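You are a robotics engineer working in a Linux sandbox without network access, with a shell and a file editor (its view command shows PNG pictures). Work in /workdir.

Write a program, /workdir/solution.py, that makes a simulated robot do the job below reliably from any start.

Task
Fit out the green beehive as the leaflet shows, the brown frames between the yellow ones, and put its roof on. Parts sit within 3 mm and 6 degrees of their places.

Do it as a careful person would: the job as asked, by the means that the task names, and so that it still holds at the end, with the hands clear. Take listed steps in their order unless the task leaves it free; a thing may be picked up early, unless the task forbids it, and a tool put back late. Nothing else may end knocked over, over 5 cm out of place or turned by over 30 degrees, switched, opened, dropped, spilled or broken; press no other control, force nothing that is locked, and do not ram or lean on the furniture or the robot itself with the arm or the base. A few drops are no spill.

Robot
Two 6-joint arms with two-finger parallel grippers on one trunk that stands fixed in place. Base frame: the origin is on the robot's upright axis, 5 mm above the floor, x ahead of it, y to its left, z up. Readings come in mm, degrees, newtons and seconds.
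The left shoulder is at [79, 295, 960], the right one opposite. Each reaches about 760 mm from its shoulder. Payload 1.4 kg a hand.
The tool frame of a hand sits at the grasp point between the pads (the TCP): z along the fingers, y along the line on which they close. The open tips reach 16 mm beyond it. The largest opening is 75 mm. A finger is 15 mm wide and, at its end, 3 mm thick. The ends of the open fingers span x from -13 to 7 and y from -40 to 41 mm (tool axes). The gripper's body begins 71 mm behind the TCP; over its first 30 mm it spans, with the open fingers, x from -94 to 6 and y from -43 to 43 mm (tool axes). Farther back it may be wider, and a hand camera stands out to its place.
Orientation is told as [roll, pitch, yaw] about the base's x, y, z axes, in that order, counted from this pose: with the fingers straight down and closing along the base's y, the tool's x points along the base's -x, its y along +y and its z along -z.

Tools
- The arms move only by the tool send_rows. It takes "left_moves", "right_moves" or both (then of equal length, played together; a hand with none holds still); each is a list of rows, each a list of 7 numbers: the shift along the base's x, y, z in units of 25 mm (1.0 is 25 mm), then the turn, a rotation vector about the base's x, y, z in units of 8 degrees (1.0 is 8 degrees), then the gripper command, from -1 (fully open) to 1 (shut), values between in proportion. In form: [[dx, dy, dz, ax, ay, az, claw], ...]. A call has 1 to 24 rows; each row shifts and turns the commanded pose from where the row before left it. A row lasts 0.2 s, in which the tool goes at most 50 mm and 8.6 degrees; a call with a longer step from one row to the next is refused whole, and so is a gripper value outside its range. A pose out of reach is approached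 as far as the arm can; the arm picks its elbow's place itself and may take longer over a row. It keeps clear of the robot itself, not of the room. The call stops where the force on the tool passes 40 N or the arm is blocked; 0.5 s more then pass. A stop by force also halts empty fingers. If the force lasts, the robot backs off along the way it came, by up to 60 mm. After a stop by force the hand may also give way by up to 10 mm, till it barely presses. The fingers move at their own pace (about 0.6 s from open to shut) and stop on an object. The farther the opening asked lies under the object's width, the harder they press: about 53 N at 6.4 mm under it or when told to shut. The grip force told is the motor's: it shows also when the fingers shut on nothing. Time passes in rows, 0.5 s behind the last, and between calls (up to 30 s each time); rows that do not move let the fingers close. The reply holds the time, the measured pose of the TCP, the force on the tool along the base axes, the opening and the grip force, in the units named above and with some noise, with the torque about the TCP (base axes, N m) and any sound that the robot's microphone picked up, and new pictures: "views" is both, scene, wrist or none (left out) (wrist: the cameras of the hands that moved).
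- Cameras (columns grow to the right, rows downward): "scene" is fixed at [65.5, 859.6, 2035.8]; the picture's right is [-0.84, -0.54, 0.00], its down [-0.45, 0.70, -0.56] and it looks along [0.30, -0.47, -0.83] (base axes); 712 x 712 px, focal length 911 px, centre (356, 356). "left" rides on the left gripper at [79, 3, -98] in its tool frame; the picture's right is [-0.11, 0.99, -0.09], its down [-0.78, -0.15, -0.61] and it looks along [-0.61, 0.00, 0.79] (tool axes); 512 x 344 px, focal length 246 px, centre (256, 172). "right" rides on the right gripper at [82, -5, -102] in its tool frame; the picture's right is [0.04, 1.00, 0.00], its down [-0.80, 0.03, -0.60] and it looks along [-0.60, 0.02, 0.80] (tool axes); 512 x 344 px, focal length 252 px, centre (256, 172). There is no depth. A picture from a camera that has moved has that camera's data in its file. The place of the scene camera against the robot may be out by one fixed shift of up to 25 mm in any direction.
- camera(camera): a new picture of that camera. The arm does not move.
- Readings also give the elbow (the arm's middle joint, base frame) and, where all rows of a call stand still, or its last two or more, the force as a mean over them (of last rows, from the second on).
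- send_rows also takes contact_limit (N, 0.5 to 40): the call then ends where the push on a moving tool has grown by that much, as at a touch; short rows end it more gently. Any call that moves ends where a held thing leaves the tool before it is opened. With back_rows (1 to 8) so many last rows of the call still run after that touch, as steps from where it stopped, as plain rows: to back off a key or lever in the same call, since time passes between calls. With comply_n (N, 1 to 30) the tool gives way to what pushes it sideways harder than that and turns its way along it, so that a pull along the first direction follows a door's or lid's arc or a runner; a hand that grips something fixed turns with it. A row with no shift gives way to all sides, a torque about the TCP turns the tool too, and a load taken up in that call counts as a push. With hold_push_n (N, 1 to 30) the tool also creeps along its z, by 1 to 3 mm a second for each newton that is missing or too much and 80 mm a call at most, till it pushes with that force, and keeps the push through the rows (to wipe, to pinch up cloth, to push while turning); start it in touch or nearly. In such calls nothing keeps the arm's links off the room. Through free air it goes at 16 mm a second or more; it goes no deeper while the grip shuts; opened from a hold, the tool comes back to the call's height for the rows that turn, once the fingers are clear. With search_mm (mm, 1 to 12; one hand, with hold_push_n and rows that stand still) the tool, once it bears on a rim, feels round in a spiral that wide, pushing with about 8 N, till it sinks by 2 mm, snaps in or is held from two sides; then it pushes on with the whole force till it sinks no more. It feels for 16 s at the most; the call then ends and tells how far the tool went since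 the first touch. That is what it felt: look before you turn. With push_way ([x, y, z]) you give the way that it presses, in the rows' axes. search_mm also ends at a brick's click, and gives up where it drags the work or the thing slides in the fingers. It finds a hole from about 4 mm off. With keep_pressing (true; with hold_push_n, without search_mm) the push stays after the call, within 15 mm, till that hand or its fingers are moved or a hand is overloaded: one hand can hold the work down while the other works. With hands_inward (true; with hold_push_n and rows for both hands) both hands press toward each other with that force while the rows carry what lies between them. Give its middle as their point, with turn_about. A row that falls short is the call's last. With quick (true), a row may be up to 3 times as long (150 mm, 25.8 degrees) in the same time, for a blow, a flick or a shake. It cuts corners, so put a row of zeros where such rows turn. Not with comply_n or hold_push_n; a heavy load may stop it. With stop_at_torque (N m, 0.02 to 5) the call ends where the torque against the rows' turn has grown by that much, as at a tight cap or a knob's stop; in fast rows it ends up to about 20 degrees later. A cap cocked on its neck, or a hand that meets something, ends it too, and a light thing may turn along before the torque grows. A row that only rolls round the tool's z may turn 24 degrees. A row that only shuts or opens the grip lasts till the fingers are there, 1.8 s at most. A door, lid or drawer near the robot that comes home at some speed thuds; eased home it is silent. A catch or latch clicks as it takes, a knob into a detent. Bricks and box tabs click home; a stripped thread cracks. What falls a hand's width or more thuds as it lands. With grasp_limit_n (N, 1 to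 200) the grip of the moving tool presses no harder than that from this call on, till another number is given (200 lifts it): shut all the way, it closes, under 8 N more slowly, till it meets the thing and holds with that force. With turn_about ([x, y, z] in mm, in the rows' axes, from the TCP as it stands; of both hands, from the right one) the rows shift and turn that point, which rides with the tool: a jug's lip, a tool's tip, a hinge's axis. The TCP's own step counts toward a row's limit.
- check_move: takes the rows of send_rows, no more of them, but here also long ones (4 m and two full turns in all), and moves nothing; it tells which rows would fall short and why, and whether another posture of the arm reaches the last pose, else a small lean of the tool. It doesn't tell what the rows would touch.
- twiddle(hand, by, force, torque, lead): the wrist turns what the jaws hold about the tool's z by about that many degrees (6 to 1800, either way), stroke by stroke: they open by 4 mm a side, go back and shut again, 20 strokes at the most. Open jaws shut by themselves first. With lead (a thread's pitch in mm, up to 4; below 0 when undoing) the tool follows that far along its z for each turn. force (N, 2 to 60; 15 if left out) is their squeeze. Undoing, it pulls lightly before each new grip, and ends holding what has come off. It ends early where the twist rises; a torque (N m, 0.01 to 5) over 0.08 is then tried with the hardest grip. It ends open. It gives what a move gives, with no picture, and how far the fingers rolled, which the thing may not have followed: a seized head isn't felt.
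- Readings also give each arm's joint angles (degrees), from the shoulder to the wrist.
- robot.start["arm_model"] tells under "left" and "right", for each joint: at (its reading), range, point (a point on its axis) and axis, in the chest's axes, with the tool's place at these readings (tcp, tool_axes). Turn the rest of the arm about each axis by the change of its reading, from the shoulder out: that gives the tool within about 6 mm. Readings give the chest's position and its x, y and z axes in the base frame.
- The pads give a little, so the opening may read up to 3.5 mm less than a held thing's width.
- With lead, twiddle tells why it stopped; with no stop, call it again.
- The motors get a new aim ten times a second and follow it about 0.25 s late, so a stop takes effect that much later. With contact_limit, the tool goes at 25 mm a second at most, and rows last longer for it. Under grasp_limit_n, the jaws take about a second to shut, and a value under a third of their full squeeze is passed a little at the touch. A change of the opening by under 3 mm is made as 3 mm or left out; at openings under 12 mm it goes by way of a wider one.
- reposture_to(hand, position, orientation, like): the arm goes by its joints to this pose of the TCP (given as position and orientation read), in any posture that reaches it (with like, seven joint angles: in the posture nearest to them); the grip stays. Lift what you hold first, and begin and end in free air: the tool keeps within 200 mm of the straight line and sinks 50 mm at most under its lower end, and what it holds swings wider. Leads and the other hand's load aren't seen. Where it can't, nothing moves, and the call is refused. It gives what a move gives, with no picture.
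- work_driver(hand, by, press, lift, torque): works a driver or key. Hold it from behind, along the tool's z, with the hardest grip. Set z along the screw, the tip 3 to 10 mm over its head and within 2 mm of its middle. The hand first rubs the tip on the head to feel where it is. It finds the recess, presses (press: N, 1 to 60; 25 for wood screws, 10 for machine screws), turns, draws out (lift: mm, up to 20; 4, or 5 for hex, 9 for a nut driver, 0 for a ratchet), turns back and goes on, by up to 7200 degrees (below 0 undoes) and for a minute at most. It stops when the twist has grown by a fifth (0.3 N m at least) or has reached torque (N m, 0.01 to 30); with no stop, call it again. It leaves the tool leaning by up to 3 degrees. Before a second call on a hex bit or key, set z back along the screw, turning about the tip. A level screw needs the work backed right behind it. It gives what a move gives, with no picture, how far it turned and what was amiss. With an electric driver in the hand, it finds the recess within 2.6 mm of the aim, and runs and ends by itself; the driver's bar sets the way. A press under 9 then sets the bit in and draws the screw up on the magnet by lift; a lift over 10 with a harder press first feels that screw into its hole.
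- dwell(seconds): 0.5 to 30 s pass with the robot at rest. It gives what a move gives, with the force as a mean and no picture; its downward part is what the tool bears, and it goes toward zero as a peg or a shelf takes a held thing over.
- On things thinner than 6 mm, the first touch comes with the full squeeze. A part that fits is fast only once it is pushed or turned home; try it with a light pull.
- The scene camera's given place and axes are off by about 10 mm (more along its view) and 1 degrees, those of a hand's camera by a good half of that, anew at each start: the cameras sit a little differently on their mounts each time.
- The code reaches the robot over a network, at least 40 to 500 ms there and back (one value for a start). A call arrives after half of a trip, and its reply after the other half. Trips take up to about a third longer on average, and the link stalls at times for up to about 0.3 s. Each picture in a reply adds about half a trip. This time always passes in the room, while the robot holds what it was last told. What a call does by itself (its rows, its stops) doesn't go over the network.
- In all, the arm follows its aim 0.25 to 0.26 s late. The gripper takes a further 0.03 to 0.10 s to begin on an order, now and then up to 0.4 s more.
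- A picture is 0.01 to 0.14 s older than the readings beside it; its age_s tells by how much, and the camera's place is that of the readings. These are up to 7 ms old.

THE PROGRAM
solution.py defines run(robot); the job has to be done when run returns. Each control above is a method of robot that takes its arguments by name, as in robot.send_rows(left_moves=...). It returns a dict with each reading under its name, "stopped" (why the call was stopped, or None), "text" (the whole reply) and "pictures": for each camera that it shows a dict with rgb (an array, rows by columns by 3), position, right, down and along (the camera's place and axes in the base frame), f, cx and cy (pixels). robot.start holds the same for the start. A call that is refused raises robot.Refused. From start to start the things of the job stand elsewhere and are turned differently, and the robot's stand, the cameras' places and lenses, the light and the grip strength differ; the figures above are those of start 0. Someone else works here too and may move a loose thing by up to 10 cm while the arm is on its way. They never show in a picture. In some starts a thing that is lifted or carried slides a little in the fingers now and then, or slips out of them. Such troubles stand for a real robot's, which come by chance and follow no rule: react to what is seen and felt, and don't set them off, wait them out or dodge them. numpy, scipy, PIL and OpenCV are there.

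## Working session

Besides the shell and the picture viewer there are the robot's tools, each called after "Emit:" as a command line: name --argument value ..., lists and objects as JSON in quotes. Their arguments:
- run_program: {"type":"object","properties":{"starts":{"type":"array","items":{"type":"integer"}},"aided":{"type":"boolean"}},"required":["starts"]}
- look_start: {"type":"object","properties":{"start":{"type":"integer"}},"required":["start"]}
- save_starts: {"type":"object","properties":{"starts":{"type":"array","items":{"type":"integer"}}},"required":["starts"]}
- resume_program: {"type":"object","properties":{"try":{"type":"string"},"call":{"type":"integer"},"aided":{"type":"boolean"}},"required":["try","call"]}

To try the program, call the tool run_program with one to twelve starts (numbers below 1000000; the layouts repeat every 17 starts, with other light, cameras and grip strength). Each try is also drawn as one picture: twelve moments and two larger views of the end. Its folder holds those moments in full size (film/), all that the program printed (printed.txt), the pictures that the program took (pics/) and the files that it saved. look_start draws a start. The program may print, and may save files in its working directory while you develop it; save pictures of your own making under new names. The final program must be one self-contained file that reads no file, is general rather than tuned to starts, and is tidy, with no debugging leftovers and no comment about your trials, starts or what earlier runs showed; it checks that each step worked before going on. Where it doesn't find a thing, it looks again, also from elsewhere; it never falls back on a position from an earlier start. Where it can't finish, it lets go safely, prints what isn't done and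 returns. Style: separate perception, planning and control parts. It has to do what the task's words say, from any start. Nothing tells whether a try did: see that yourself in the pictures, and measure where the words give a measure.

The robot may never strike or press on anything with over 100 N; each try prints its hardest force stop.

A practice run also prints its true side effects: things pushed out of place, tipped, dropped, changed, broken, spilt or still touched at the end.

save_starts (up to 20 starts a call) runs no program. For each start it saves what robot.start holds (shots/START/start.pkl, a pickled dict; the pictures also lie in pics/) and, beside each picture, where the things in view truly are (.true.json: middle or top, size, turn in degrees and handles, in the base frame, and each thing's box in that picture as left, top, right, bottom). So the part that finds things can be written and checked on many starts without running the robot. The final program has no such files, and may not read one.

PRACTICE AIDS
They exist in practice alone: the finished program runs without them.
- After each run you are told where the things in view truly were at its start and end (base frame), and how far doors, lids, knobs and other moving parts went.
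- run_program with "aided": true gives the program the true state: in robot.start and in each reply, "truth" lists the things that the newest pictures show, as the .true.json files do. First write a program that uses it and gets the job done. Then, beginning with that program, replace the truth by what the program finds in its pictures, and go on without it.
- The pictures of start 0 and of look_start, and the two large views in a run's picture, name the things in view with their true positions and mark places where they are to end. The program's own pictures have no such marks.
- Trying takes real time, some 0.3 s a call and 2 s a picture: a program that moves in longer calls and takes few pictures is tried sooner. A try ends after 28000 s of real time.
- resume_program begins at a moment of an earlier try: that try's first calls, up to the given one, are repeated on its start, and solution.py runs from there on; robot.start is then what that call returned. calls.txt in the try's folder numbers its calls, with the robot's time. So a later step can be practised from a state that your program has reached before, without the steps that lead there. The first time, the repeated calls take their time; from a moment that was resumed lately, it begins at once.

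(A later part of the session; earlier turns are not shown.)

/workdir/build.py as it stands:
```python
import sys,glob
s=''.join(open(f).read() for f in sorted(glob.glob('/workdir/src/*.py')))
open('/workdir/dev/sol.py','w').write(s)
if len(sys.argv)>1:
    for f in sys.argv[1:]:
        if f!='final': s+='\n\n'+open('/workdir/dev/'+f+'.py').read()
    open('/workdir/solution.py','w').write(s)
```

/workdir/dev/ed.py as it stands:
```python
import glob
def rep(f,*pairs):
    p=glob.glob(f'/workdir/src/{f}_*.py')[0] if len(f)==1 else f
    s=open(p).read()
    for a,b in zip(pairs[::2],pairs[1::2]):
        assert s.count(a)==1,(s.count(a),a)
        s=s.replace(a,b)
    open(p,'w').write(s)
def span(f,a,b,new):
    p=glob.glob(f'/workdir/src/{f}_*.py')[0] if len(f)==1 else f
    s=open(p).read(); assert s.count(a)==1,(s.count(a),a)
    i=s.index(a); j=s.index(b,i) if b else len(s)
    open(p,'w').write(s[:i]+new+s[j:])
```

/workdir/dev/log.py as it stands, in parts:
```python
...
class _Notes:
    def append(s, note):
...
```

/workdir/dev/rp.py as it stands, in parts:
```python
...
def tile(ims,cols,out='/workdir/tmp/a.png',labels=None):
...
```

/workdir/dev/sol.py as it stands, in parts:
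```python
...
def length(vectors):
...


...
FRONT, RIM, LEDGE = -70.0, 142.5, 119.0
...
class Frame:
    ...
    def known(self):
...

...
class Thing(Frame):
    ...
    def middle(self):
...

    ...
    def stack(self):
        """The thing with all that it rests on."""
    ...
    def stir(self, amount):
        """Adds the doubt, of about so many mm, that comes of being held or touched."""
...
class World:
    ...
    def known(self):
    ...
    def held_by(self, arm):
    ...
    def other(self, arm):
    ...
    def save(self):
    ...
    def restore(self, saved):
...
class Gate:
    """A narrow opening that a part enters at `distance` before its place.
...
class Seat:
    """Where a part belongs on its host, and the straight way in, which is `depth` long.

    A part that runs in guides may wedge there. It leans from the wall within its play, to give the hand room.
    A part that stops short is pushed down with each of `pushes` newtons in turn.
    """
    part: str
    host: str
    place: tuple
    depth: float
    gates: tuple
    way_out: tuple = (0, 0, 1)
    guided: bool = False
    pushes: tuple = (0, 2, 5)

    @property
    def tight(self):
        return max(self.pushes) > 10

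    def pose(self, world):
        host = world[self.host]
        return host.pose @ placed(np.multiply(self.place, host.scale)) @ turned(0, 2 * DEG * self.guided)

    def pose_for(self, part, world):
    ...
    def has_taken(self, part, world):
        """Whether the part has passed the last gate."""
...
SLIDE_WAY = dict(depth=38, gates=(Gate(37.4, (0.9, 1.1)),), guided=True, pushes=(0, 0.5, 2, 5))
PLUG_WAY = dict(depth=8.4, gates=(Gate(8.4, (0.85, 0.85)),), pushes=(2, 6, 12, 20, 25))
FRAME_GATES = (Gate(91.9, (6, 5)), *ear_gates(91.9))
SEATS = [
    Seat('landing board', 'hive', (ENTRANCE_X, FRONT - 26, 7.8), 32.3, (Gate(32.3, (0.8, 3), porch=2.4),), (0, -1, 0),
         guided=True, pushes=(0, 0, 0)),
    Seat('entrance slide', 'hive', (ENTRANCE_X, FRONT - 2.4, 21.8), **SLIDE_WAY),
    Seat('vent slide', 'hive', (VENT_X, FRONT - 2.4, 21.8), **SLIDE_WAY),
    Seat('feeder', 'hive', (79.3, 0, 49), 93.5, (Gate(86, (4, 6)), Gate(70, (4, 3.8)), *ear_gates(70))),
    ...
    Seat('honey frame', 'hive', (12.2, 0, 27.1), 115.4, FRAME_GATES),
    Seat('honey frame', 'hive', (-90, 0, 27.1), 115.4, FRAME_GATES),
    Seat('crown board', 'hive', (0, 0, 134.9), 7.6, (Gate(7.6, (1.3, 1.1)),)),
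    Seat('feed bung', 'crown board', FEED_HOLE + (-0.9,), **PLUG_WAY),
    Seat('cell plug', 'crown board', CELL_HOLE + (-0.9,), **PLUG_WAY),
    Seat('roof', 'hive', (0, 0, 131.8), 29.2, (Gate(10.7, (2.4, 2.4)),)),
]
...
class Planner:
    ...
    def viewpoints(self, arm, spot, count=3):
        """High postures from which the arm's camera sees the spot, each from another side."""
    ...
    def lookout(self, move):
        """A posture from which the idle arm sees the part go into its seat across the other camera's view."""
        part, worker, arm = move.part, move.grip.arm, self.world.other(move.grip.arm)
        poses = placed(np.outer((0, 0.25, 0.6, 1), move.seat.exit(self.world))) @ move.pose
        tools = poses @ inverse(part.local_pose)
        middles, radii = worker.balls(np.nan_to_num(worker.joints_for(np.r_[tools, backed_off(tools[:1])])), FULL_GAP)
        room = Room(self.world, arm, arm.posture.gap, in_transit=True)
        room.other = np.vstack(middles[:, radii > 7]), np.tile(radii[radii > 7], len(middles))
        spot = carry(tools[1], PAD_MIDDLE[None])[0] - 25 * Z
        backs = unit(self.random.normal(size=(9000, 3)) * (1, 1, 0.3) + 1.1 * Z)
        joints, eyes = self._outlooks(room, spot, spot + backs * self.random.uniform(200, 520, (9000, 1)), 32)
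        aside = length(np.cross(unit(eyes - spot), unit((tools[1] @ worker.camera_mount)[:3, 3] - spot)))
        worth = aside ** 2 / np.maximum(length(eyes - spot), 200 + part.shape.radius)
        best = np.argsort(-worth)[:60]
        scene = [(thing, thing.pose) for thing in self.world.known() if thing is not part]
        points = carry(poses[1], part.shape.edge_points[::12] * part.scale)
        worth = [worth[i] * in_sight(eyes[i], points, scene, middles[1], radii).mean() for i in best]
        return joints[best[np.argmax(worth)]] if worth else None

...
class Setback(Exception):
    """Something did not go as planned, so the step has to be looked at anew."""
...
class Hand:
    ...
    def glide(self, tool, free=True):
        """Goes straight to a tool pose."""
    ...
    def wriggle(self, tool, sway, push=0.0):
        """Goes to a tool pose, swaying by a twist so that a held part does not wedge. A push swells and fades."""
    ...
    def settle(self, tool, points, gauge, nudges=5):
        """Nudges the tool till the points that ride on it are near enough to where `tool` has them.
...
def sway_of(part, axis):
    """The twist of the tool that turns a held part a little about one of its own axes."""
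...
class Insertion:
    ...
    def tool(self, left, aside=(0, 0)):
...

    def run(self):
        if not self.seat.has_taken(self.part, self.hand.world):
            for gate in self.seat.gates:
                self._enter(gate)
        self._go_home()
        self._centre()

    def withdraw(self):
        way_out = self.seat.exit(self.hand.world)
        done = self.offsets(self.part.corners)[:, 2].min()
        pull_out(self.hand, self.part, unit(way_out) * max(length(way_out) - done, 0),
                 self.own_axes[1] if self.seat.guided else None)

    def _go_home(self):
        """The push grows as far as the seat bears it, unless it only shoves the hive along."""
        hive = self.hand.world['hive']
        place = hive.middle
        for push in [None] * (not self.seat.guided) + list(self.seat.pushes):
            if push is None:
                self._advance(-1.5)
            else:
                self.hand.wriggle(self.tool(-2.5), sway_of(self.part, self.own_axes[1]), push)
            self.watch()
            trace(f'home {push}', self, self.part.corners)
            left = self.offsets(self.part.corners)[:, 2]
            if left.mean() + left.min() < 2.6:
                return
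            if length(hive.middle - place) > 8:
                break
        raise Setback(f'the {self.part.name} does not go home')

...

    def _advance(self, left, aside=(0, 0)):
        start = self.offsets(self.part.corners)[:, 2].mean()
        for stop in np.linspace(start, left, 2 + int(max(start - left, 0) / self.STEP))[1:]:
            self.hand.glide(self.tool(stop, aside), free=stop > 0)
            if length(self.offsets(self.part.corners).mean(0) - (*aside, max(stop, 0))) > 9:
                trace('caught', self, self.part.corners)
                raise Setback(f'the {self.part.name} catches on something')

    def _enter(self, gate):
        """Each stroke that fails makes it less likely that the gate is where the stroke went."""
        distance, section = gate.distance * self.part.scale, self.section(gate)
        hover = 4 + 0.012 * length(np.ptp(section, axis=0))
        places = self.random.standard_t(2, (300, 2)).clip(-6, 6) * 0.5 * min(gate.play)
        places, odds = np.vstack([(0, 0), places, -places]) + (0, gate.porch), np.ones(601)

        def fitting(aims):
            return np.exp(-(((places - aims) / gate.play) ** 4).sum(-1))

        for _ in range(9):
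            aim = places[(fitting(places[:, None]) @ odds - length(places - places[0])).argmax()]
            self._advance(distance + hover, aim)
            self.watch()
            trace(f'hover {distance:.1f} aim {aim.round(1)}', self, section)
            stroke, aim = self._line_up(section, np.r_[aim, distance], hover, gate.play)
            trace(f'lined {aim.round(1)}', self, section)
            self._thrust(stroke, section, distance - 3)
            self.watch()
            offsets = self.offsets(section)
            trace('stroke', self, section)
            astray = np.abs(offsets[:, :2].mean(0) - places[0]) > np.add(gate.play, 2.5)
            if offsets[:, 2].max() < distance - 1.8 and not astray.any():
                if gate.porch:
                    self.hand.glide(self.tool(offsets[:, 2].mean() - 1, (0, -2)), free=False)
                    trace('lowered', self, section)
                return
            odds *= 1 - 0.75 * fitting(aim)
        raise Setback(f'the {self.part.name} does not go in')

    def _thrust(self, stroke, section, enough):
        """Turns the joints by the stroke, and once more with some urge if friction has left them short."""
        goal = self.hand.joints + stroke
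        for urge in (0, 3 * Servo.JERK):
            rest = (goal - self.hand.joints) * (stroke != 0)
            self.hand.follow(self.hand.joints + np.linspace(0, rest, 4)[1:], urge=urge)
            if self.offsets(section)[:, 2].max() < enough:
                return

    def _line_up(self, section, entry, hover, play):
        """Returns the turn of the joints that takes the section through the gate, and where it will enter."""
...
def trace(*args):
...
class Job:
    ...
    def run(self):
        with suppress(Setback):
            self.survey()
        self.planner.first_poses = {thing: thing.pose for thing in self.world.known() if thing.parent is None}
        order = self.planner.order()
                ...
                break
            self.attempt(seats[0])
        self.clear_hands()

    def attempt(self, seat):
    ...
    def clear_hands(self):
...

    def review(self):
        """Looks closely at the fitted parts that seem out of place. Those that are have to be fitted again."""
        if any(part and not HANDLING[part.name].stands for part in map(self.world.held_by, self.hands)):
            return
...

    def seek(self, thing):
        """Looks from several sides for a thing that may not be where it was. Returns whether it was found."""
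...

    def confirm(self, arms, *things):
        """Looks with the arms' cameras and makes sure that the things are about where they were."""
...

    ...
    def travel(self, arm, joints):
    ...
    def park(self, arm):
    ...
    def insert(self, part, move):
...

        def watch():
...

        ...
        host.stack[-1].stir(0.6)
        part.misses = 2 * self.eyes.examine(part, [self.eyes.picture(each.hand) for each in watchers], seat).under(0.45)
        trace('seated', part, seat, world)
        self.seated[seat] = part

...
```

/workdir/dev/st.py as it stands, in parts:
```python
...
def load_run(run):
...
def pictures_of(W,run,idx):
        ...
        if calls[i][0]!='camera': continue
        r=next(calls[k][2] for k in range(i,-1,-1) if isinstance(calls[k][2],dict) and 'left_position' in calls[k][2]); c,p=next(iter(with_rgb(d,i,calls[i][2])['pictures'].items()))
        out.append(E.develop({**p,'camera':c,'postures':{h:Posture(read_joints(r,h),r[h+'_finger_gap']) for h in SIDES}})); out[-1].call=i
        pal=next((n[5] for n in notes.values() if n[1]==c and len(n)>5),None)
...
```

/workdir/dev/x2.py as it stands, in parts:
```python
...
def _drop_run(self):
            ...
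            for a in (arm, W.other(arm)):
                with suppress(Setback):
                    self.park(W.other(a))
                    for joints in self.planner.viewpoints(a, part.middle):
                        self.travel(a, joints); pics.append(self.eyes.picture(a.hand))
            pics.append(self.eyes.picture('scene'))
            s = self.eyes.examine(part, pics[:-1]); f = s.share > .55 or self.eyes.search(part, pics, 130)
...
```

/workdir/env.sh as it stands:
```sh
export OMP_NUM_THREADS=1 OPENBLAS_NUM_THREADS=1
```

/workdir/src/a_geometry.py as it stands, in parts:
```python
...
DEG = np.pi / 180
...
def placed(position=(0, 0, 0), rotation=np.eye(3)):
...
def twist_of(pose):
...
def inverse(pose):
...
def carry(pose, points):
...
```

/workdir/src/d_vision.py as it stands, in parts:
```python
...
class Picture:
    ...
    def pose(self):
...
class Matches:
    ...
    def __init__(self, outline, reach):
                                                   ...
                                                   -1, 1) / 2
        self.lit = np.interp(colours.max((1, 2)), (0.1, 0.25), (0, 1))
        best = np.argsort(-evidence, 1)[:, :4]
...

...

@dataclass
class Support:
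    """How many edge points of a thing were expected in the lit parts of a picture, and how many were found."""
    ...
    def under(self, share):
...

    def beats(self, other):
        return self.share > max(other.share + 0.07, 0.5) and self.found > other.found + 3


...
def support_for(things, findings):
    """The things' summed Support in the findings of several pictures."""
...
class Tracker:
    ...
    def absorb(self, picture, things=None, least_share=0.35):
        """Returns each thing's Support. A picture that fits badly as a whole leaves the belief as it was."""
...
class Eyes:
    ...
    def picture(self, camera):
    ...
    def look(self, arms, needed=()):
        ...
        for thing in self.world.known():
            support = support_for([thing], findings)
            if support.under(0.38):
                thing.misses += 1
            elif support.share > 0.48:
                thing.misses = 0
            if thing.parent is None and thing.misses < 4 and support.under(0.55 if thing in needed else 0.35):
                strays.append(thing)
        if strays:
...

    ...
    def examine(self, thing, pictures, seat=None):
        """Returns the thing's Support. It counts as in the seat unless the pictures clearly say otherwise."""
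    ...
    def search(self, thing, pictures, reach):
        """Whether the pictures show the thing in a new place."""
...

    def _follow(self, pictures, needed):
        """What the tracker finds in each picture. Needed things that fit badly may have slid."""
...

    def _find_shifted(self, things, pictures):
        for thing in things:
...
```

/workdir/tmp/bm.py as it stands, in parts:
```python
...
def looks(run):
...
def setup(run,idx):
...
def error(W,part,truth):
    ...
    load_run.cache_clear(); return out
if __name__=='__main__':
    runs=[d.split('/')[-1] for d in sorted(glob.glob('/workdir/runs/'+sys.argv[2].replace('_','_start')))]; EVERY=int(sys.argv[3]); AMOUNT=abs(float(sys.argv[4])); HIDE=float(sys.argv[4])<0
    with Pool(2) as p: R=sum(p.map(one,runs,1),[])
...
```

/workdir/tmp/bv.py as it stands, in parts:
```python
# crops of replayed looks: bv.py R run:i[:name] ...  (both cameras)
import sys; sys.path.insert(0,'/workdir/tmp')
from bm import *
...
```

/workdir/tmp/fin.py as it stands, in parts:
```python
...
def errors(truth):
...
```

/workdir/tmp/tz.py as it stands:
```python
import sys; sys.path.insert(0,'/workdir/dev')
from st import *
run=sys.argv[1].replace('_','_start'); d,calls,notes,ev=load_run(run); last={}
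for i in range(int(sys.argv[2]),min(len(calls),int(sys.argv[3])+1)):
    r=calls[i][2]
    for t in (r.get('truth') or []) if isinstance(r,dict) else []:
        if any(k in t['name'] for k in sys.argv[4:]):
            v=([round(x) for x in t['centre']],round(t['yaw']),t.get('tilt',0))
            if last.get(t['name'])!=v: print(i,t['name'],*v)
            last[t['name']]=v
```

```bash
cd /workdir; . ./env.sh; f(){ a=$(grep "MOVE ('$2'.*seat" runs/018_start$1/trace.txt | head -1 | cut -d' ' -f1); echo "== $1 $2"; tmp/t 018_$1 $a 5000 130 | grep -E "lined|stroke|SETB|MOVE|SEATED" | head -$3 | sed 's/ max [0-9.]*//' | awk '/lined/{printf "%s ->",$0; next}{print}' | cut -c1-150; }; f 65 roof 20; f 71 "crown board" 16; f 65 feeder 24
```

```text
== 65 roof
936 SEATED cell plug [0.3 0.3 -0.2 -0.9 0.1 -0.0] hive:87/265,83/170 crown:75/168,70/38 feed :34/50,54/20
936 MOVE ('roof', 'l64 w16 [14.6 0.0 51.2]', 5.1, 'seat')
969 lined [ 0. -0.2] [0.2 -0.0 16.4] [0.0 0.1 -0.1]  ->973 stroke [2.0 0.7 11.1] [0.9 -0.9 -0.2] hive:-,82/139 roof:51/6,83/174
978 lined [-0.4 0. ] [-0.4 -0.1 16.4] [0.2 -0.0 -0.3]  ->982 stroke [1.9 0.7 11.5] [0.4 -0.9 -0.1] hive:-,82/138 roof:54/6,83/174
989 lined [1.3 0.9] [1.3 0.8 16.6] [0.4 -0.1 -0.0]  ->993 stroke [3.2 1.6 12.7] [0.1 -0.3 0.3] hive:-,81/142 roof:48/5,83/162
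997 lined [ 1. -1.5] [1.1 -1.6 16.0] [-0.2 0.1 0.0]  ->1001 stroke [2.3 0.2 11.8] [0.4 -0.6 0.1] hive:-,82/139 roof:-,83/172
1009 lined [-1.6 1.9] [-1.6 1.7 18.8] [0.0 0.3 0.1]  ->1013 stroke [1.2 3.8 13.2] [0.4 -0.4 0.1] hive:-,82/140 roof:-,83/163
1016 lined [-0.2 -3.5] [-0.2 -3.6 16.5] [0.1 0.4 0.3]  ->1020 stroke [1.9 -0.9 9.8] [1.1 -0.4 0.3] hive:-,82/140 roof:-,84/168
1024 lined [-0.5 4.4] [-0.3 4.7 17.3] [0.1 0.4 0.2]  ->1028 stroke [1.7 5.2 13.2] [0.5 -0.3 0.4] hive:-,82/142 roof:-,82/162
1031 lined [-2.6 -0.9] [-2.6 -1.0 17.8] [-0.2 -0.0 0.2]  ->1035 stroke [-0.8 0.5 13.0] [0.3 -0.4 0.2] hive:-,82/140 roof:-,83/163
1040 lined [3.3 0.8] [3.3 0.7 19.1] [-0.2 -0.4 -0.2]  ->1044 stroke [6.2 2.1 12.5] [-0.1 -0.7 -0.0] hive:-,82/140 roof:-,82/158
== 71 crown board
879 SEATED honey frame [-0.5 0.2 0.0 -0.0 0.1 -0.2] hive:81/316,82/152
879 MOVE ('crown board', 'r44 w44 [0.0 0.0 19.8]', 2.7, 'seat')
901 SETBACK the rack has been moved
901 MOVE ('crown board', 'r44 w46 [-0.1 -0.2 19.2]', 1.9, 'seat')
914 lined [-0.1 -0.2] [-0.1 -0.3 13.5] [-0.4 0.2 -0.0]  ->918 stroke [-1.4 4.2 8.7] [0.8 0.5 0.1] hive:63/99,76/113 crown:66/277,67/97
930 lined [-0.1 -0.3] [-0.1 -0.4 13.9] [-0.3 0.2 0.0]  ->934 stroke [-1.0 0.7 7.2] [-0.1 0.6 -0.2] hive:85/67,84/117 crown:73/215,74/64
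943 lined [0.5 0.3] [0.5 0.2 14.2] [0.1 -0.1 0.1]  ->947 stroke [-0.7 4.1 7.2] [1.5 -0.0 0.2] hive:81/32,79/132 crown:70/208,66/110
954 lined [-0.6 1.2] [-0.6 1.1 15.0] [0.2 -0.1 0.1]  ->958 stroke [-3.2 6.7 8.5] [1.5 0.8 0.1] hive:62/92,83/93 crown:67/274,76/74
964 lined [-0.1 -1.7] [-0.1 -1.8 16.5] [0.0 0.3 0.1]  ->968 stroke [-1.8 -0.3 6.1] [0.1 1.1 -0.0] hive:87/108,85/128 crown:73/206,75/81
975 lined [ 1.8 -0.2] [1.8 -0.3 14.4] [-0.1 -0.1 -0.0]  ->979 stroke [2.5 0.6 5.4] [0.1 -1.3 0.4] hive:85/94,83/157 crown:77/180,63/78
== 65 feeder
206 MOVE ('feeder', 'r32 w2 [-21.7 0.0 70.3]', 0.6, 'seat')
237 lined [ 0.5 -0. ] [0.5 -0.2 89.3] [-0.3 0.0 -0.1]  ->240 stroke [0.3 -0.2 77.0] [-0.3 0.0 -0.1] hive:81/397,79/353 feede:82/217,82/157
243 lined [ 1.1 -0.1] [1.1 -0.2 73.2] [-0.1 -0.1 -0.0]  ->246 stroke [1.1 -0.1 61.8] [-0.2 -0.2 0.0] hive:81/428,77/356 feede:79/156,80/147
253 lined [0. 0.2] [0.0 0.2 29.7] [0.2 -0.1 -0.0]  ->257 stroke [-0.3 1.0 23.2] [0.9 0.0 -0.1] hive:83/390,76/348 feede:77/79,74/139
260 lined [-0.5 -0.1] [-0.5 -0.1 27.9] [0.0 -0.1 -0.0]  ->264 stroke [-0.9 1.2 23.4] [0.8 -0.1 0.0] hive:82/394,77/347 feede:76/83,75/139
267 lined [ 0.3 -1.1] [0.3 -1.1 27.7] [-0.1 -0.2 0.1]  ->271 stroke [-0.3 1.0 23.3] [0.8 -0.0 0.1] hive:82/396,76/348 feede:77/80,76/139
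274 lined [-0.1 1. ] [-0.2 1.0 26.9] [-0.3 -0.0 0.1]  ->278 stroke [-0.3 1.7 24.0] [0.2 -0.1 0.1] hive:83/390,77/346 feede:78/83,73/142
290 lined [-0.3 1.9] [-0.4 1.9 28.7] [-0.2 0.2 0.2]  ->294 stroke [-1.0 1.9 24.2] [0.2 0.3 0.1] hive:82/406,76/346 feede:78/90,75/140
297 lined [ 0.4 -1.3] [0.4 -1.4 26.9] [-0.0 0.2 -0.1]  ->301 stroke [-0.2 1.0 23.4] [0.9 0.3 0.0] hive:82/394,76/348 feede:77/81,75/138
305 lined [-0.7 -3.3] [-0.7 -3.3 26.6] [0.2 -0.1 -0.1]  ->309 stroke [-0.8 -3.1 24.5] [0.2 -0.1 -0.2] hive:83/386,77/340 feede:78/79,73/128
321 lined [1. 2.] [0.9 2.0 28.3] [0.1 -0.3 -0.0]  ->325 stroke [0.8 1.8 23.9] [0.2 -0.3 0.1] hive:83/391,76/346 feede:77/93,73/141
337 lined [1.1 2.2] [1.1 2.1 27.3] [-0.5 -0.4 -0.1]  ->341 stroke [0.5 2.1 24.2] [-0.1 -0.3 -0.1] hive:83/412,77/346 feede:79/93,73/142
342 SETBACK the feeder does not go in
```

```bash
cd /workdir; . ./env.sh; cat > tmp/be.py <<'E'
# logged belief error of the held part against truth: be.py run a b
import sys; sys.path.insert(0,'/workdir/tmp')
from bm import *
from fin import errors
run=sys.argv[1].replace('_','_start'); d,calls,notes,ev=load_run(run)
for idx in looks(run):
    if int(sys.argv[2])<=idx[-1]<=int(sys.argv[3]):
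        W,E,pics,truth=setup(run,idx); W.belief.mean=notes[idx[-1]][3]; part=next((t for t in W.things if isinstance(t.parent,ArmModel)),None)
        if part and 'hive' in truth: e=errors(sum(truth.values(),[])); print(idx[-1],'belief-truth',error(W,part,truth).round(1),'true offset',min((v for k,v in e.items() if SEATS[k].part==part.name),key=lambda v:length(v[:2])).round(1),round(part.scale,3),truth['hive'][0]['centre'],truth['hive'][0]['yaw'])
E
python tmp/be.py 018_65 250 310 | cut -c1-130; tmp/t 018_65 342 385 100 | grep -E "lined|stroke|SEAT"; python tmp/jc.py 018_65 251 269; python tmp/bv.py 80 018_65:257 018_65:294
```

```text
250 belief-truth [-0.7 -1.3  0.4  0.2] true offset [ 1.3  0.4 28.9  0.   0. ] 0.976 [538.0, -71.0, 812.0] -85.0
257 belief-truth [-0.8 -1.1  0.4 -0.1] true offset [ 0.5  2.5 22.9  0.   1. ] 0.976 [538.0, -71.0, 812.0] -85.0
260 belief-truth [-0.8 -1.6  1.   0.1] true offset [ 0.4  1.5 26.9  0.   0. ] 0.976 [538.0, -71.0, 812.0] -85.0
264 belief-truth [-0.4 -1.1  0.5 -0.2] true offset [-0.5  2.6 22.9  0.   1. ] 0.976 [538.0, -71.0, 812.0] -85.0
267 belief-truth [-1.  -1.6  0.8  0.2] true offset [ 1.3  0.4 26.9  0.   0. ] 0.976 [538.0, -71.0, 812.0] -85.0
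271 belief-truth [-0.8 -1.1  0.4 -0.2] true offset [ 0.5  2.5 22.9  0.   1. ] 0.976 [538.0, -71.0, 812.0] -85.0
274 belief-truth [-0.7 -1.7  1.   0.3] true offset [ 0.5  2.5 25.9  0.   0. ] 0.976 [538.0, -71.0, 812.0] -85.0
278 belief-truth [-0.8 -1.7  0.1  0.3] true offset [ 0.5  3.5 23.9  0.   0. ] 0.976 [538.0, -71.0, 812.0] -85.0
281 belief-truth [-0.8 -1.9  0.9 -0.7] true offset [-0.4  3.6 25.9  0.   1. ] 0.976 [538.0, -71.0, 812.0] -85.0
294 belief-truth [-0.7 -0.7  0.3  0.4] true offset [-0.5  2.6 23.9  0.   0. ] 0.976 [539.0, -71.0, 812.0] -85.0
297 belief-truth [-0.9 -0.8  1.   0.2] true offset [ 1.2 -0.6 25.9  0.   0. ] 0.976 [539.0, -71.0, 812.0] -85.0
301 belief-truth [-0.8 -1.1  0.5 -0.1] true offset [ 0.5  2.5 22.9  0.   1. ] 0.976 [539.0, -71.0, 812.0] -85.0
304 belief-truth [-0.9 -1.2  0.3  0.2] true offset [ 1.  -2.6 24.9  0.   0. ] 0.976 [539.0, -71.0, 812.0] -85.0
309 belief-truth [-0.8 -0.6  0.6  0.2] true offset [ 0.  -2.5 23.9  0.   0. ] 0.976 [539.0, -71.0, 812.0] -85.0
355 lined [1.3 1.7] [1.3 1.6 89.2] [0.2 -0.1 -0.3] max 89.4 
358 stroke [1.4 1.3 76.5] [0.2 -0.1 -0.2] max 76.7 hive:81/392,76/382 feede:82/217,83/149
362 lined [-1.4 0.8] [-1.5 0.8 74.9] [0.3 0.5 0.1] max 75.3 
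365 stroke [-1.3 1.3 62.8] [0.3 0.5 0.1] max 63.3 hive:81/430,76/380 feede:77/162,82/145
369 lined [ 0.5 -0.6] [0.5 -0.6 30.4] [0.3 0.0 -0.1] max 30.8 
372 stroke [0.5 -0.7 18.7] [0.4 -0.1 -0.2] max 19.1 hive:83/392,75/370 feede:71/75,72/116
375 lined [ 0.4 -0.4] [0.4 -0.4 13.9] [0.3 -0.3 0.1] max 14.3 
378 stroke [0.3 0.0 2.7] [0.4 -0.1 -0.0] max 3.2 hive:81/396,76/357 feede:75/40,56/118
251 r 2 dq [-0.05 -0.01 -0.16  0.44  0.18  0.  ] q-c [-0.15 -0.88  0.75  0.18 -0.12  0.06] [-2.8, -1.8, -1.0] 2.2
252 r 2 dq [-0.09  0.36 -0.52 -0.34 -0.18 -0.01] q-c [-0.22 -0.67  0.35  1.02  0.61  0.06] [-3.6, -1.4, -1.2] 2.2
253 r 2 dq [ 0.01 -0.08  0.01  0.36  0.    0.01] q-c [-0.15  0.25  0.01  0.01  0.2   0.11] [-0.7, -0.1, -1.1] 2.2
254 r 4 dq [ 0.01  0.08  1.73 -2.35 -0.02 -0.01] q-c [-0.16 -1.32 -0.7   1.52  0.23  0.09] [-3.0, 0.0, 4.3] 2.2
255 r 4 dq [-0.   -0.    0.05 -0.07 -0.01  0.  ] q-c [-0.17 -1.52 -0.89  1.81  0.24  0.09] [-2.5, -0.2, 4.7] 2.2
258 r 4 dq [-0.22  0.16 -1.74  2.34  0.21  0.  ] q-c [ 0.13 -0.76  0.71 -0.32 -0.36  0.03] [-3.5, -0.4, -2.2] 2.2
261 r 4 dq [ 0.03  0.37  0.56 -1.31  0.01  0.01] q-c [-0.12 -0.89 -1.56  2.16  0.27  0.09] [-1.7, 0.4, 4.4] 2.2
262 r 4 dq [ 0.07 -0.3   0.71 -0.7  -0.08  0.12] q-c [-0.08 -1.48 -1.04  1.75  0.11  0.21] [-2.4, -0.8, 6.8] 2.2
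265 r 4 dq [-0.2  -0.23 -1.25  2.17  0.18  0.06] q-c [ 0.17  1.23  0.71 -0.22 -0.44  0.15] [-0.2, -0.4, -1.2] 2.2
268 r 4 dq [ 0.04  0.45  0.72 -1.61 -0.01 -0.06] q-c [-0.08 -0.93 -1.34  1.77  0.2   0.01] [-1.7, 0.2, 3.6] 2.2
269 r 4 dq [ 0.04 -0.39  0.72 -0.68 -0.    0.07] q-c [-0.08 -0.13 -0.82  1.42  0.14  0.14] [-0.2, 0.5, 3.9] 2.2
[ 21.  39.  76.  33.  -8. -12.]
018_65:257 [-0.8 -1.1  0.4 -0.1]
018_65:294 [-0.7 -0.7  0.3  0.4]
```

View /workdir/tmp/a.png

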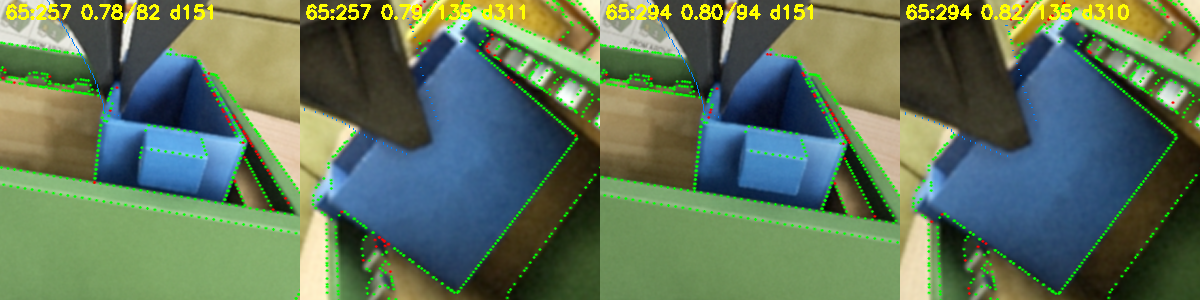

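```bash
cd /workdir; . ./env.sh; cat > tmp/bs.py <<'E'
# per-view supports of all things that are not held, right or wrong by truth
import sys; sys.path.insert(0,'/workdir/tmp')
from bm import *
def one(run):
    out=[]; hive=None
    for idx in looks(run)[::int(sys.argv[2])]:
        W,E,pics,truth=setup(run,idx); hive=truth.get('hive',hive)
        if hive: truth['hive']=hive
        f=[E.tracker.absorb(p) for p in pics]
        for t in W.known():
            if not isinstance(t.parent,ArmModel):
                e=error(W,t,truth); out+=[(run[9:],idx[-1],t.name,len(t.stack)>1 and t.stack[-1].name=='hive',length(e),x[t].share,x[t].expected) for x in f if t in x]
    load_run.cache_clear(); return out
if __name__=='__main__':
    runs=[d.split('/')[-1] for d in sorted(glob.glob('/workdir/runs/'+sys.argv[1].replace('_','_start')))]
    with Pool(2) as p: R=sum(p.map(one,runs,1),[])
    pickle.dump(R,open('/workdir/tmp/bs.pkl','wb'))
    q=lambda s,p:f'{len(s):4} '+(str((100*np.percentile(s,p)).round().astype(int)) if s else '')
    for n in dict.fromkeys(r[2] for r in R):
        g=lambda inh,bad:[r[5] for r in R if r[2]==n and r[6]>20 and (bad or r[3]==inh) and (r[4]>8)==bad]
        print(f'{n:15} loose',q(g(0,0),(1,10,50)),'seated',q(g(1,0),(1,10,50)),'wrong',q(g(1,1),(10,50,90)))
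E
time python tmp/bs.py '018_[67]?' 2
```

```text
hive            loose 1346 [68 77 82] seated    0  wrong    0 
holder          loose  360 [57 68 80] seated    0  wrong    0 
landing board   loose   16 [76 79 82] seated  205 [61 70 78] wrong    0 
entrance slide  loose   25 [76 79 80] seated  182 [62 69 77] wrong    0 
float           loose  108 [60 69 80] seated   27 [25 45 62] wrong   15 [18 43 57]
feed bung       loose  297 [65 70 81] seated   25 [62 70 76] wrong   36 [ 8 17 60]
roof            loose  408 [58 69 81] seated    6 [70 71 81] wrong    0 
vent slide      loose   48 [56 67 77] seated  181 [58 64 74] wrong    0 
feeder          loose  122 [54 69 79] seated  255 [57 66 73] wrong    0 
crown board     loose  292 [50 66 82] seated  156 [59 70 76] wrong    0 
cell plug       loose  246 [53 59 77] seated    3 [74 74 76] wrong    1 [4 4 4]
rack            loose  653 [41 72 80] seated    0  wrong    0 
honey frame     loose  395 [50 70 79] seated  101 [46 59 74] wrong    1 [84 84 84]
brood frame     loose  303 [62 72 80] seated  247 [40 60 76] wrong   30 [21 47 65]
excluder        loose   93 [60 72 80] seated  199 [45 60 77] wrong    0 
real	2m48.921s
user	5m12.137s
sys	0m2.291s
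```

```bash
cd /workdir; . ./env.sh; cat > tmp/sl.py <<'E'
import sys; sys.path.insert(0,'/workdir/dev')
from st import *
for d in sorted(sum((glob.glob('/workdir/runs/'+a.replace('_','_start')) for a in sys.argv[1:]),[])):
    try: d,calls,notes,ev=load_run(d.split('/')[-1]); load_run.cache_clear()
    except Exception as e: continue
    for i,(n,kw,r) in enumerate(calls):
        if isinstance(r,dict) and r.get('stopped'):
            h=next((k.split('_')[0] for k in kw if 'moves' in k),'left'); p=next(calls[k][2] for k in range(i-1,0,-1) if isinstance(calls[k][2],dict) and 'left_position' in calls[k][2])
            mv=[l for l in open(d+'/trace.txt') if ' MOVE ' in l and int(l.split()[0])<i][-1].split("'")[1]
            print(d[-11:],i,mv,r['stopped'][:70],len(kw.get(h+'_moves',[])),np.round(p[h+'_position']),np.round(r[h+'_position']),r[h+'_finger_gap'])
E
python tmp/sl.py '01[3-5]_*' '018_[67]?'; python tmp/tz.py 018_67 560 586 brood | tr '\n' '|' | sed 's/brood frame/b/g' | cut -c1-900; echo; tmp/t 018_67 555 586 130
```

```text
/013_start2 588 brood frame stopped in row 8 (right hand): the held thing left the tool; the comma 17 [ 543. -111.  899.] [ 545. -111.  950.] 0.0
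018_start63 1429 feed bung stopped in row 7 (left hand): the held thing left the tool; the comman 14 [ 297. -105.  815.] [ 412. -121.  911.] 0.0
018_start63 1463 feed bung stopped in row 7 (left hand): the held thing left the tool; the comman 20 [344. -99. 806.] [ 431. -109.  909.] 0.0
560 b [708, 1, 818] 83 0|560 b [528, 172, 825] 117 0|561 b [708, 1, 818] 83 0|561 b [528, 172, 825] 117 0|562 b [708, 1, 818] 83 0|562 b [528, 172, 825] 117 0|563 b [708, 1, 818] 83 0|563 b [528, 172, 825] 117 0|564 b [708, 1, 818] 83 0|564 b [528, 172, 826] 117 1|565 b [708, 1, 818] 83 0|565 b [528, 172, 825] 117 1|566 b [708, 1, 818] 83 0|566 b [528, 172, 825] 117 1|567 b [708, 1, 818] 83 0|567 b [528, 172, 825] 117 1|568 b [708, 1, 818] 83 0|568 b [528, 172, 825] 117 1|569 b [708, 1, 818] 83 0|569 b [528, 172, 825] 117 1|570 b [708, 1, 818] 83 0|570 b [528, 172, 825] 117 1|571 b [708, 1, 818] 83 0|571 b [521, 168, 830] 118 3|572 b [708, 1, 818] 83 0|572 b [521, 168, 831] 118 4|573 b [708, 1, 818] 83 0|573 b [521, 168, 831] 118 4|574 b [708, 1, 818] 83 0|574 b [521, 168, 831] 118 4|575 b [708, 1, 818] 83 0|575 b [521, 168, 831] 118 4|576 b [708, 1, 818] 83 0|576 b [521, 168, 831] 118 4

555 hover 6.3 aim [0. 0.] [0.5 0.9 14.0] [0.3 0.1 -0.3] max 14.3 hive:81/35,80/279 brood:-,65/63
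557 lined [-0. -0.1] [0.1 -0.5 11.9] [-0.3 -0.1 -0.0] max 12.2 
560 stroke [-0.5 1.4 0.9] [-0.3 0.0 -0.1] max 1.3 hive:76/38,81/275 brood:-,71/47
563 home None [-0.9 1.6 1.1] [-0.1 0.1 -0.2] max 1.2 hive:57/38,81/272 brood:-,68/38
570 centred [-1.7 12.6 -3.4] [8.4 0.6 -0.6] max 5.6 hive:52/39,82/278 brood:-,61/60
577 centred [-2.2 9.3 -0.5] [5.7 0.6 -1.7] max 5.5 hive:83/41,78/263 brood:-,61/68
584 centred [-1.9 7.5 0.9] [7.2 1.0 -2.8] max 8.7 hive:86/63,82/256 brood:-,54/84
```

```bash
cd /workdir; . ./env.sh; grep -n "JOINT_LOW\b.*=\|JOINT_HIGH\b.*=" src/a_geometry.py; cd dev; python - <<'E'
from ed import rep, span
rep('d','np.interp(colours.max((1, 2)), (0.1, 0.25), (0, 1))','np.interp(colours.mean(2).max(1), (0.08, 0.2), (0, 1))',
'''    def beats(self, other):
        return self.share > max(other.share + 0.07, 0.5) and self.found > other.found + 3
''','''    def beats(self, other, margin=0.08):
        return self.share > max(other.share + margin, 0.55) and self.found > other.found + 40 * margin
''','''@dataclass
class Support:''','''# The share of a thing's edge points that is found: it is fair if the thing is where it is thought to be.
POOR, FAIR, GOOD = 0.45, 0.62, 0.75


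@dataclass
class Support:''',
'''            support = support_for([thing], findings)
            if support.under(0.38):
                thing.misses += 1
            elif support.share > 0.48:
                thing.misses = 0
            if thing.parent is None and thing.misses < 4 and support.under(0.55 if thing in needed else 0.35):
''','''            support = support_for([thing], findings)
            if any(support_for([thing], [each]).under(POOR) for each in findings):
                thing.misses += 1
            elif support.share > 0.55:
                thing.misses = 0
            if thing.parent is None and thing.misses < 4 and support.under(0.58 if thing in needed else 0.4):
''')
span('d','    def _follow(self, pictures, needed):','    def _find_shifted','''    def doubtful(self, things, pictures):
        findings = self._follow(pictures, ())
        return [thing for thing in things if support_for([thing], findings).under(FAIR)]

    def _follow(self, pictures, needed):
        """What the tracker finds in each picture. Needed things that fit badly may have slid, seldom by much."""
        world, start = self.world, self.world.save()
        findings, best = [self.tracker.absorb(picture) for picture in pictures], world.save()
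        for amount, share, margin in ((3, FAIR + 0.03, 0.08), (10, POOR + 0.05, 0.15)):
            slid = [thing for thing in needed if any(support_for([thing], [each]).under(share) for each in findings)]
            if slid:
                world.restore(start)
                for thing in slid:
                    thing.stir(amount)
                trial = [self.tracker.absorb(picture) for picture in pictures]
                if support_for(slid, trial).beats(support_for(slid, findings), margin):
                    findings, best = trial, world.save()
        world.restore(best)
        return findings

''')
rep('e','''np.where(gaps.min(0) > -0.3, np.maximum(0, 6 - gaps.min(0)) ** 2 / 8, np.inf) \\
                + np.maximum''','''np.interp(gaps.min(0), (-1.3, -0.2, 2, 4, 6), (12, 4.8, 2, 0.5, 0), left=np.inf) \\
                + np.maximum''',
'''np.tile(radii[radii > 7], len(middles))
''','''np.tile(radii[radii > 7], len(middles)) * 1.4
''','''(9000, 1)), 32)''','''(9000, 1)), 38)''','''np.argsort(-worth)[:60]''','''np.argsort(-worth)[:160]''',
'pushes=(2, 6, 12, 20, 25)','pushes=(5, 10, 16, 22, 27)')
span('g','    def run(self):','    def withdraw','''    def run(self):
        if not self.seat.has_taken(self.part, self.hand.world):
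            for gate in self.seat.gates:
                self._enter(gate)
        if not self._go_home():
            raise Setback(f'the {self.part.name} does not go home')
        if min(self.seat.gates[-1].play) > 2:
            self._centre()

''')
span('g','    def _go_home(self):','    def _advance','''    def _look(self):
        """A part that seems askew is not turned straight here, where it would take its neighbours along."""
        self.watch()
        if not self.seat.tight and length(twist_of(inverse(self.goal) @ self.part.pose)[3:]) > 5 * DEG:
            raise Setback(f'the {self.part.name} hangs askew')

    def _push(self, force):
        """A tight part is only twisted, since tipping would prise it out."""
        if self.seat.tight:
            way = -(self.offsets(self.part.corners).mean(0) + 2.5 * Z) @ self.axes
            self.hand.wriggle(placed(way) @ self.hand.arm.pose, sway_of(self.part, self.own_axes[2]), force)
        else:
            self.hand.wriggle(self.tool(-2.5), sway_of(self.part, self.own_axes[1]), force)

    def _go_home(self):
        """Whether the part gets home. The push grows as far as the seat bears it, unless it shoves the hive along."""
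        hive = self.hand.world['hive']
        place = hive.middle
        for force in [None] * (not self.seat.guided and not self.seat.tight) + list(self.seat.pushes):
            if force is None:
                self._advance(-1.5)
            else:
                self._push(force)
            self._look()
            trace(f'home {force}', self, self.part.corners)
            left = self.offsets(self.part.corners)[:, 2]
            if left.mean() + left.min() < 2.6:
                return True
            if length(hive.middle - place) > 8:
                break
        return False

    def _centre(self):
        """Brings a part with much play to the middle of its seat."""
        corners = self.part.corners
        for _ in range(3):
            if length(self.offsets(corners).mean(0) / (1.5, 1.5, 3)) < 1:
                return
            self.hand.settle(self.tool(0.5), carry(self.part.local_pose, corners), self.axes / [[0.9], [0.9], [1.5]])
            self._look()
            trace('centred', self, corners)

''')
span('g','    def _enter(self, gate):','    def _thrust','''    def _enter(self, gate):
        """Each stroke that fails tells where the gate is less likely to be, and how strokes veer."""
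        distance, section = gate.distance * self.part.scale, self.section(gate)
        hover, veers = 4 + 0.012 * length(np.ptp(section, axis=0)), [(0, 0)]
        places = self.random.standard_t(2, (300, 2)).clip(-6, 6) * 0.5 * min(gate.play)
        places, odds = np.vstack([(0, 0), places, -places]) + (0, gate.porch), np.ones(601)

        def fitting(aims):
            return np.exp(-(((places - aims) / gate.play) ** 4).sum(-1))

        for _ in range(9):
            aim = places[(fitting(places[:, None]) @ odds - length(places - places[0])).argmax()] - np.mean(veers, 0)
            self._advance(distance + hover, aim)
            self._look()
            trace(f'hover {distance:.1f} aim {aim.round(1)}', self, section)
            stroke, aim = self._line_up(section, np.r_[aim, distance], hover, gate.play)
            trace(f'lined {aim.round(1)}', self, section)
            self._thrust(stroke, section, distance - 3)
            self._look()
            trace('stroke', self, section)
            landed = self.offsets(section)[:, :2].mean(0)
            astray = (np.abs(landed - places[0]) - gate.play).max()
            if self.seat.tight and astray < 0.9:  # it may be stuck in the very mouth of its hole
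                self._go_home()
            offsets = self.offsets(section)
            if offsets[:, 2].max() < distance - 1.8 and astray < 2.5:
                if gate.porch:
                    self.hand.glide(self.tool(offsets[:, 2].mean() - 1, (0, -2)), free=False)
                    trace('lowered', self, section)
                return
            veers.append(np.clip(landed - aim, -3, 3) / 2)
            odds *= 1 - 0.65 * fitting(aim + veers[-1])
        raise Setback(f'the {self.part.name} does not go in')

''')
rep('h','''            self.attempt(seats[0])
        self.clear_hands()
''','''            self.attempt(seats[0])
        self.clear_hands()
''','''        with suppress(Setback):
            self.review()
''','''        with suppress(Setback):
            if seat.ends_stage and seat in self.seated:
                self.inspect()
            self.review()
''','''    def review(self):
''','''    def inspect(self):
        """Looks the hive over from several sides, before the next part covers those in it."""
        spot = carry(self.world['hive'].pose, np.array([[0, FRONT / 2, RIM]]))[0]
        for part in self.eyes.doubtful(self.seated.values(), self.views(self.arms_for(spot)[0], spot)):
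            part.misses = 2

    def review(self):
''','''seat).under(0.45)
        trace''','''seat).under(FAIR)
        trace''')
span('h','    def seek(self, thing):','    def confirm','''    def arms_for(self, spot):
        return sorted(self.hands, key=lambda arm: (bool(self.world.held_by(arm)), length(spot - arm.foot.pose[:3, 3])))

    def views(self, arm, spot, alone=True):
        pictures = []
        if alone:
            self.park(self.world.other(arm))
        for joints in self.planner.viewpoints(arm, spot):
            with suppress(Setback):
                self.travel(arm, joints)
                pictures.append(self.eyes.picture(arm.hand))
        return pictures

    def seek(self, thing):
        """Looks from several sides for a thing that may not be where it was. Returns whether it was found."""
        seat = next((seat for seat, part in self.seated.items() if part is thing), None)
        loose, pictures = thing.parent not in self.hands, []
        for arm in [arm for arm in self.arms_for(thing.middle) if arm is not thing.parent]:
            pictures += self.views(arm, thing.middle, loose)
            support = self.eyes.examine(thing, pictures, seat)
            found = support.share > FAIR or seat and not support.under(FAIR) \\
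                or loose and self.eyes.search(thing, pictures + [self.eyes.picture('scene')], 60 * len(pictures) + 20)
            trace('sought', thing.name, f'{support.share:.2f}/{support.expected:.0f}', found, thing.middle.round())
            if found:
                thing.misses = 0
                return True
        return False

''')
rep('e','''    A part that stops short is pushed down with each of `pushes` newtons in turn.
''','''    A part that stops short is pushed down with each of `pushes` newtons in turn. A stage ends with the last
    part that goes in before a cover.
''','''    pushes: tuple = (0, 2, 5)
''','''    pushes: tuple = (0, 2, 5)
    ends_stage: bool = False
''',"(-90, 0, 27.1), 115.4, FRAME_GATES)","(-90, 0, 27.1), 115.4, FRAME_GATES, ends_stage=True)","CELL_HOLE + (-0.9,), **PLUG_WAY)","CELL_HOLE + (-0.9,), **PLUG_WAY, ends_stage=True)","(Gate(10.7, (2.4, 2.4)),))","(Gate(10.7, (2.4, 2.4)),), ends_stage=True)")
E
cd ..; python build.py; cat tmp/fs.py; cat dev/x2.py; grep -h DROP runs/018_start100?/trace.txt | wc -l
```

```text
106:JOINT_LOW = np.array([-145, -86, 22, -88, -88, -118]) * DEG
107:JOINT_HIGH = np.array([145, 116, 173, 88, 88, 118]) * DEG
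168:    return np.nan_to_num(np.minimum(joints - JOINT_LOW, JOINT_HIGH - joints).min(-1), nan=-1.0)
import sys; sys.path.insert(0,'/workdir/dev')
from st import *
run,i,a,b=sys.argv[1].split(':'); run=run.replace('_','_start'); W,_,_=state(run,int(i)); pics=pictures_of(W,run,range(int(a),int(b)+1)); print([(p.call,getattr(p.carrier,'hand','s')[0]) for p in pics])
T=Tracker(W)
for p in pics: T.absorb(p)
t=W[sys.argv[2]]; t0=time.time(); ok=FallenFinder(T,t,pics).find_near(200); print(ok,round(time.time()-t0),carry(inverse(W.base.pose),t.middle[None]).round(),t.pose[2,:3].round(2),t.parent and t.parent.name,[(x['centre'],x['tilt']) for x in load_run(run)[1][pics[-1].call][2]['truth'] if sys.argv[2] in x['name']])
ims=[]
for pic in pics:
    with W.at(pic.postures): s=carry(inverse(pic.pose),t.middle[None])
    if pic.size[0]!=512: continue
    p=pic.pixels(s)[0]; sc=3; im=cv2.copyMakeBorder(overlay(W,pic,sc,mask=False),400,400,400,400,0); c=np.clip(pic.size*sc-(p+.5)*sc,-200,pic.size*sc+200).astype(int)+400; ims.append(im[c[1]-130:c[1]+130,c[0]-130:c[0]+130].copy())
tile(ims[:6],min(6,len(ims)))
print({n:len(s.rests()) for n,s in SHAPES.items() if n in HANDLING})
import os
_S = int(os.getcwd().rsplit('start', 1)[1])
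def _drop_run(self):
    self.survey(); W = self.world; rnd = np.random.default_rng(_S)
    for k in (4, 11, 12, 0, 1, 2, 3, 5, 6, 8, 10, 13):
        seat = SEATS[k]; part = self.candidates(seat)[0]
        try:
            move = self.planner.next_move([part], seat)
            if not move: continue
            arm = move.grip.arm; hand = self.hands[arm]; trace('move', move)
            self.park(W.other(arm)); self.pick(part, move)
            if move.seat and k not in (4, 13) and rnd.random() < (.7 if k in (1, 2, 6, 10, 11) else .3): self.bring(part, placed(seat.exit(W)) @ move.pose)
            else: hand.glide(placed(rnd.normal(size=3) * (8, 8, 0) + 5 * Z) @ arm.pose)
        except Setback as e: trace('SETBACK', e)
        if part.parent not in self.hands: continue
        try:
            hand.set_gap(hand.gap + 14); hand.set_gap(0); hand.servo.bear(0)
            if hand.gap > 1.2: self.let_go(arm, part, None)
            W.let_fall(part); pics = []
            for a in (arm, W.other(arm)):
                with suppress(Setback):
                    self.park(W.other(a))
                    for joints in self.planner.viewpoints(a, part.middle):
                        self.travel(a, joints); pics.append(self.eyes.picture(a.hand))
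            pics.append(self.eyes.picture('scene'))
            s = self.eyes.examine(part, pics[:-1]); f = s.share > .55 or self.eyes.search(part, pics, 130)
            trace('DROP', W.things.index(part), part.name, pics[0].call, pics[-1].call, f'{s.share:.2f}', f, part.middle.round())
        except Setback as e: trace('SETBACK', e)
if _S >= 1000: Job.run = _drop_run
44
```

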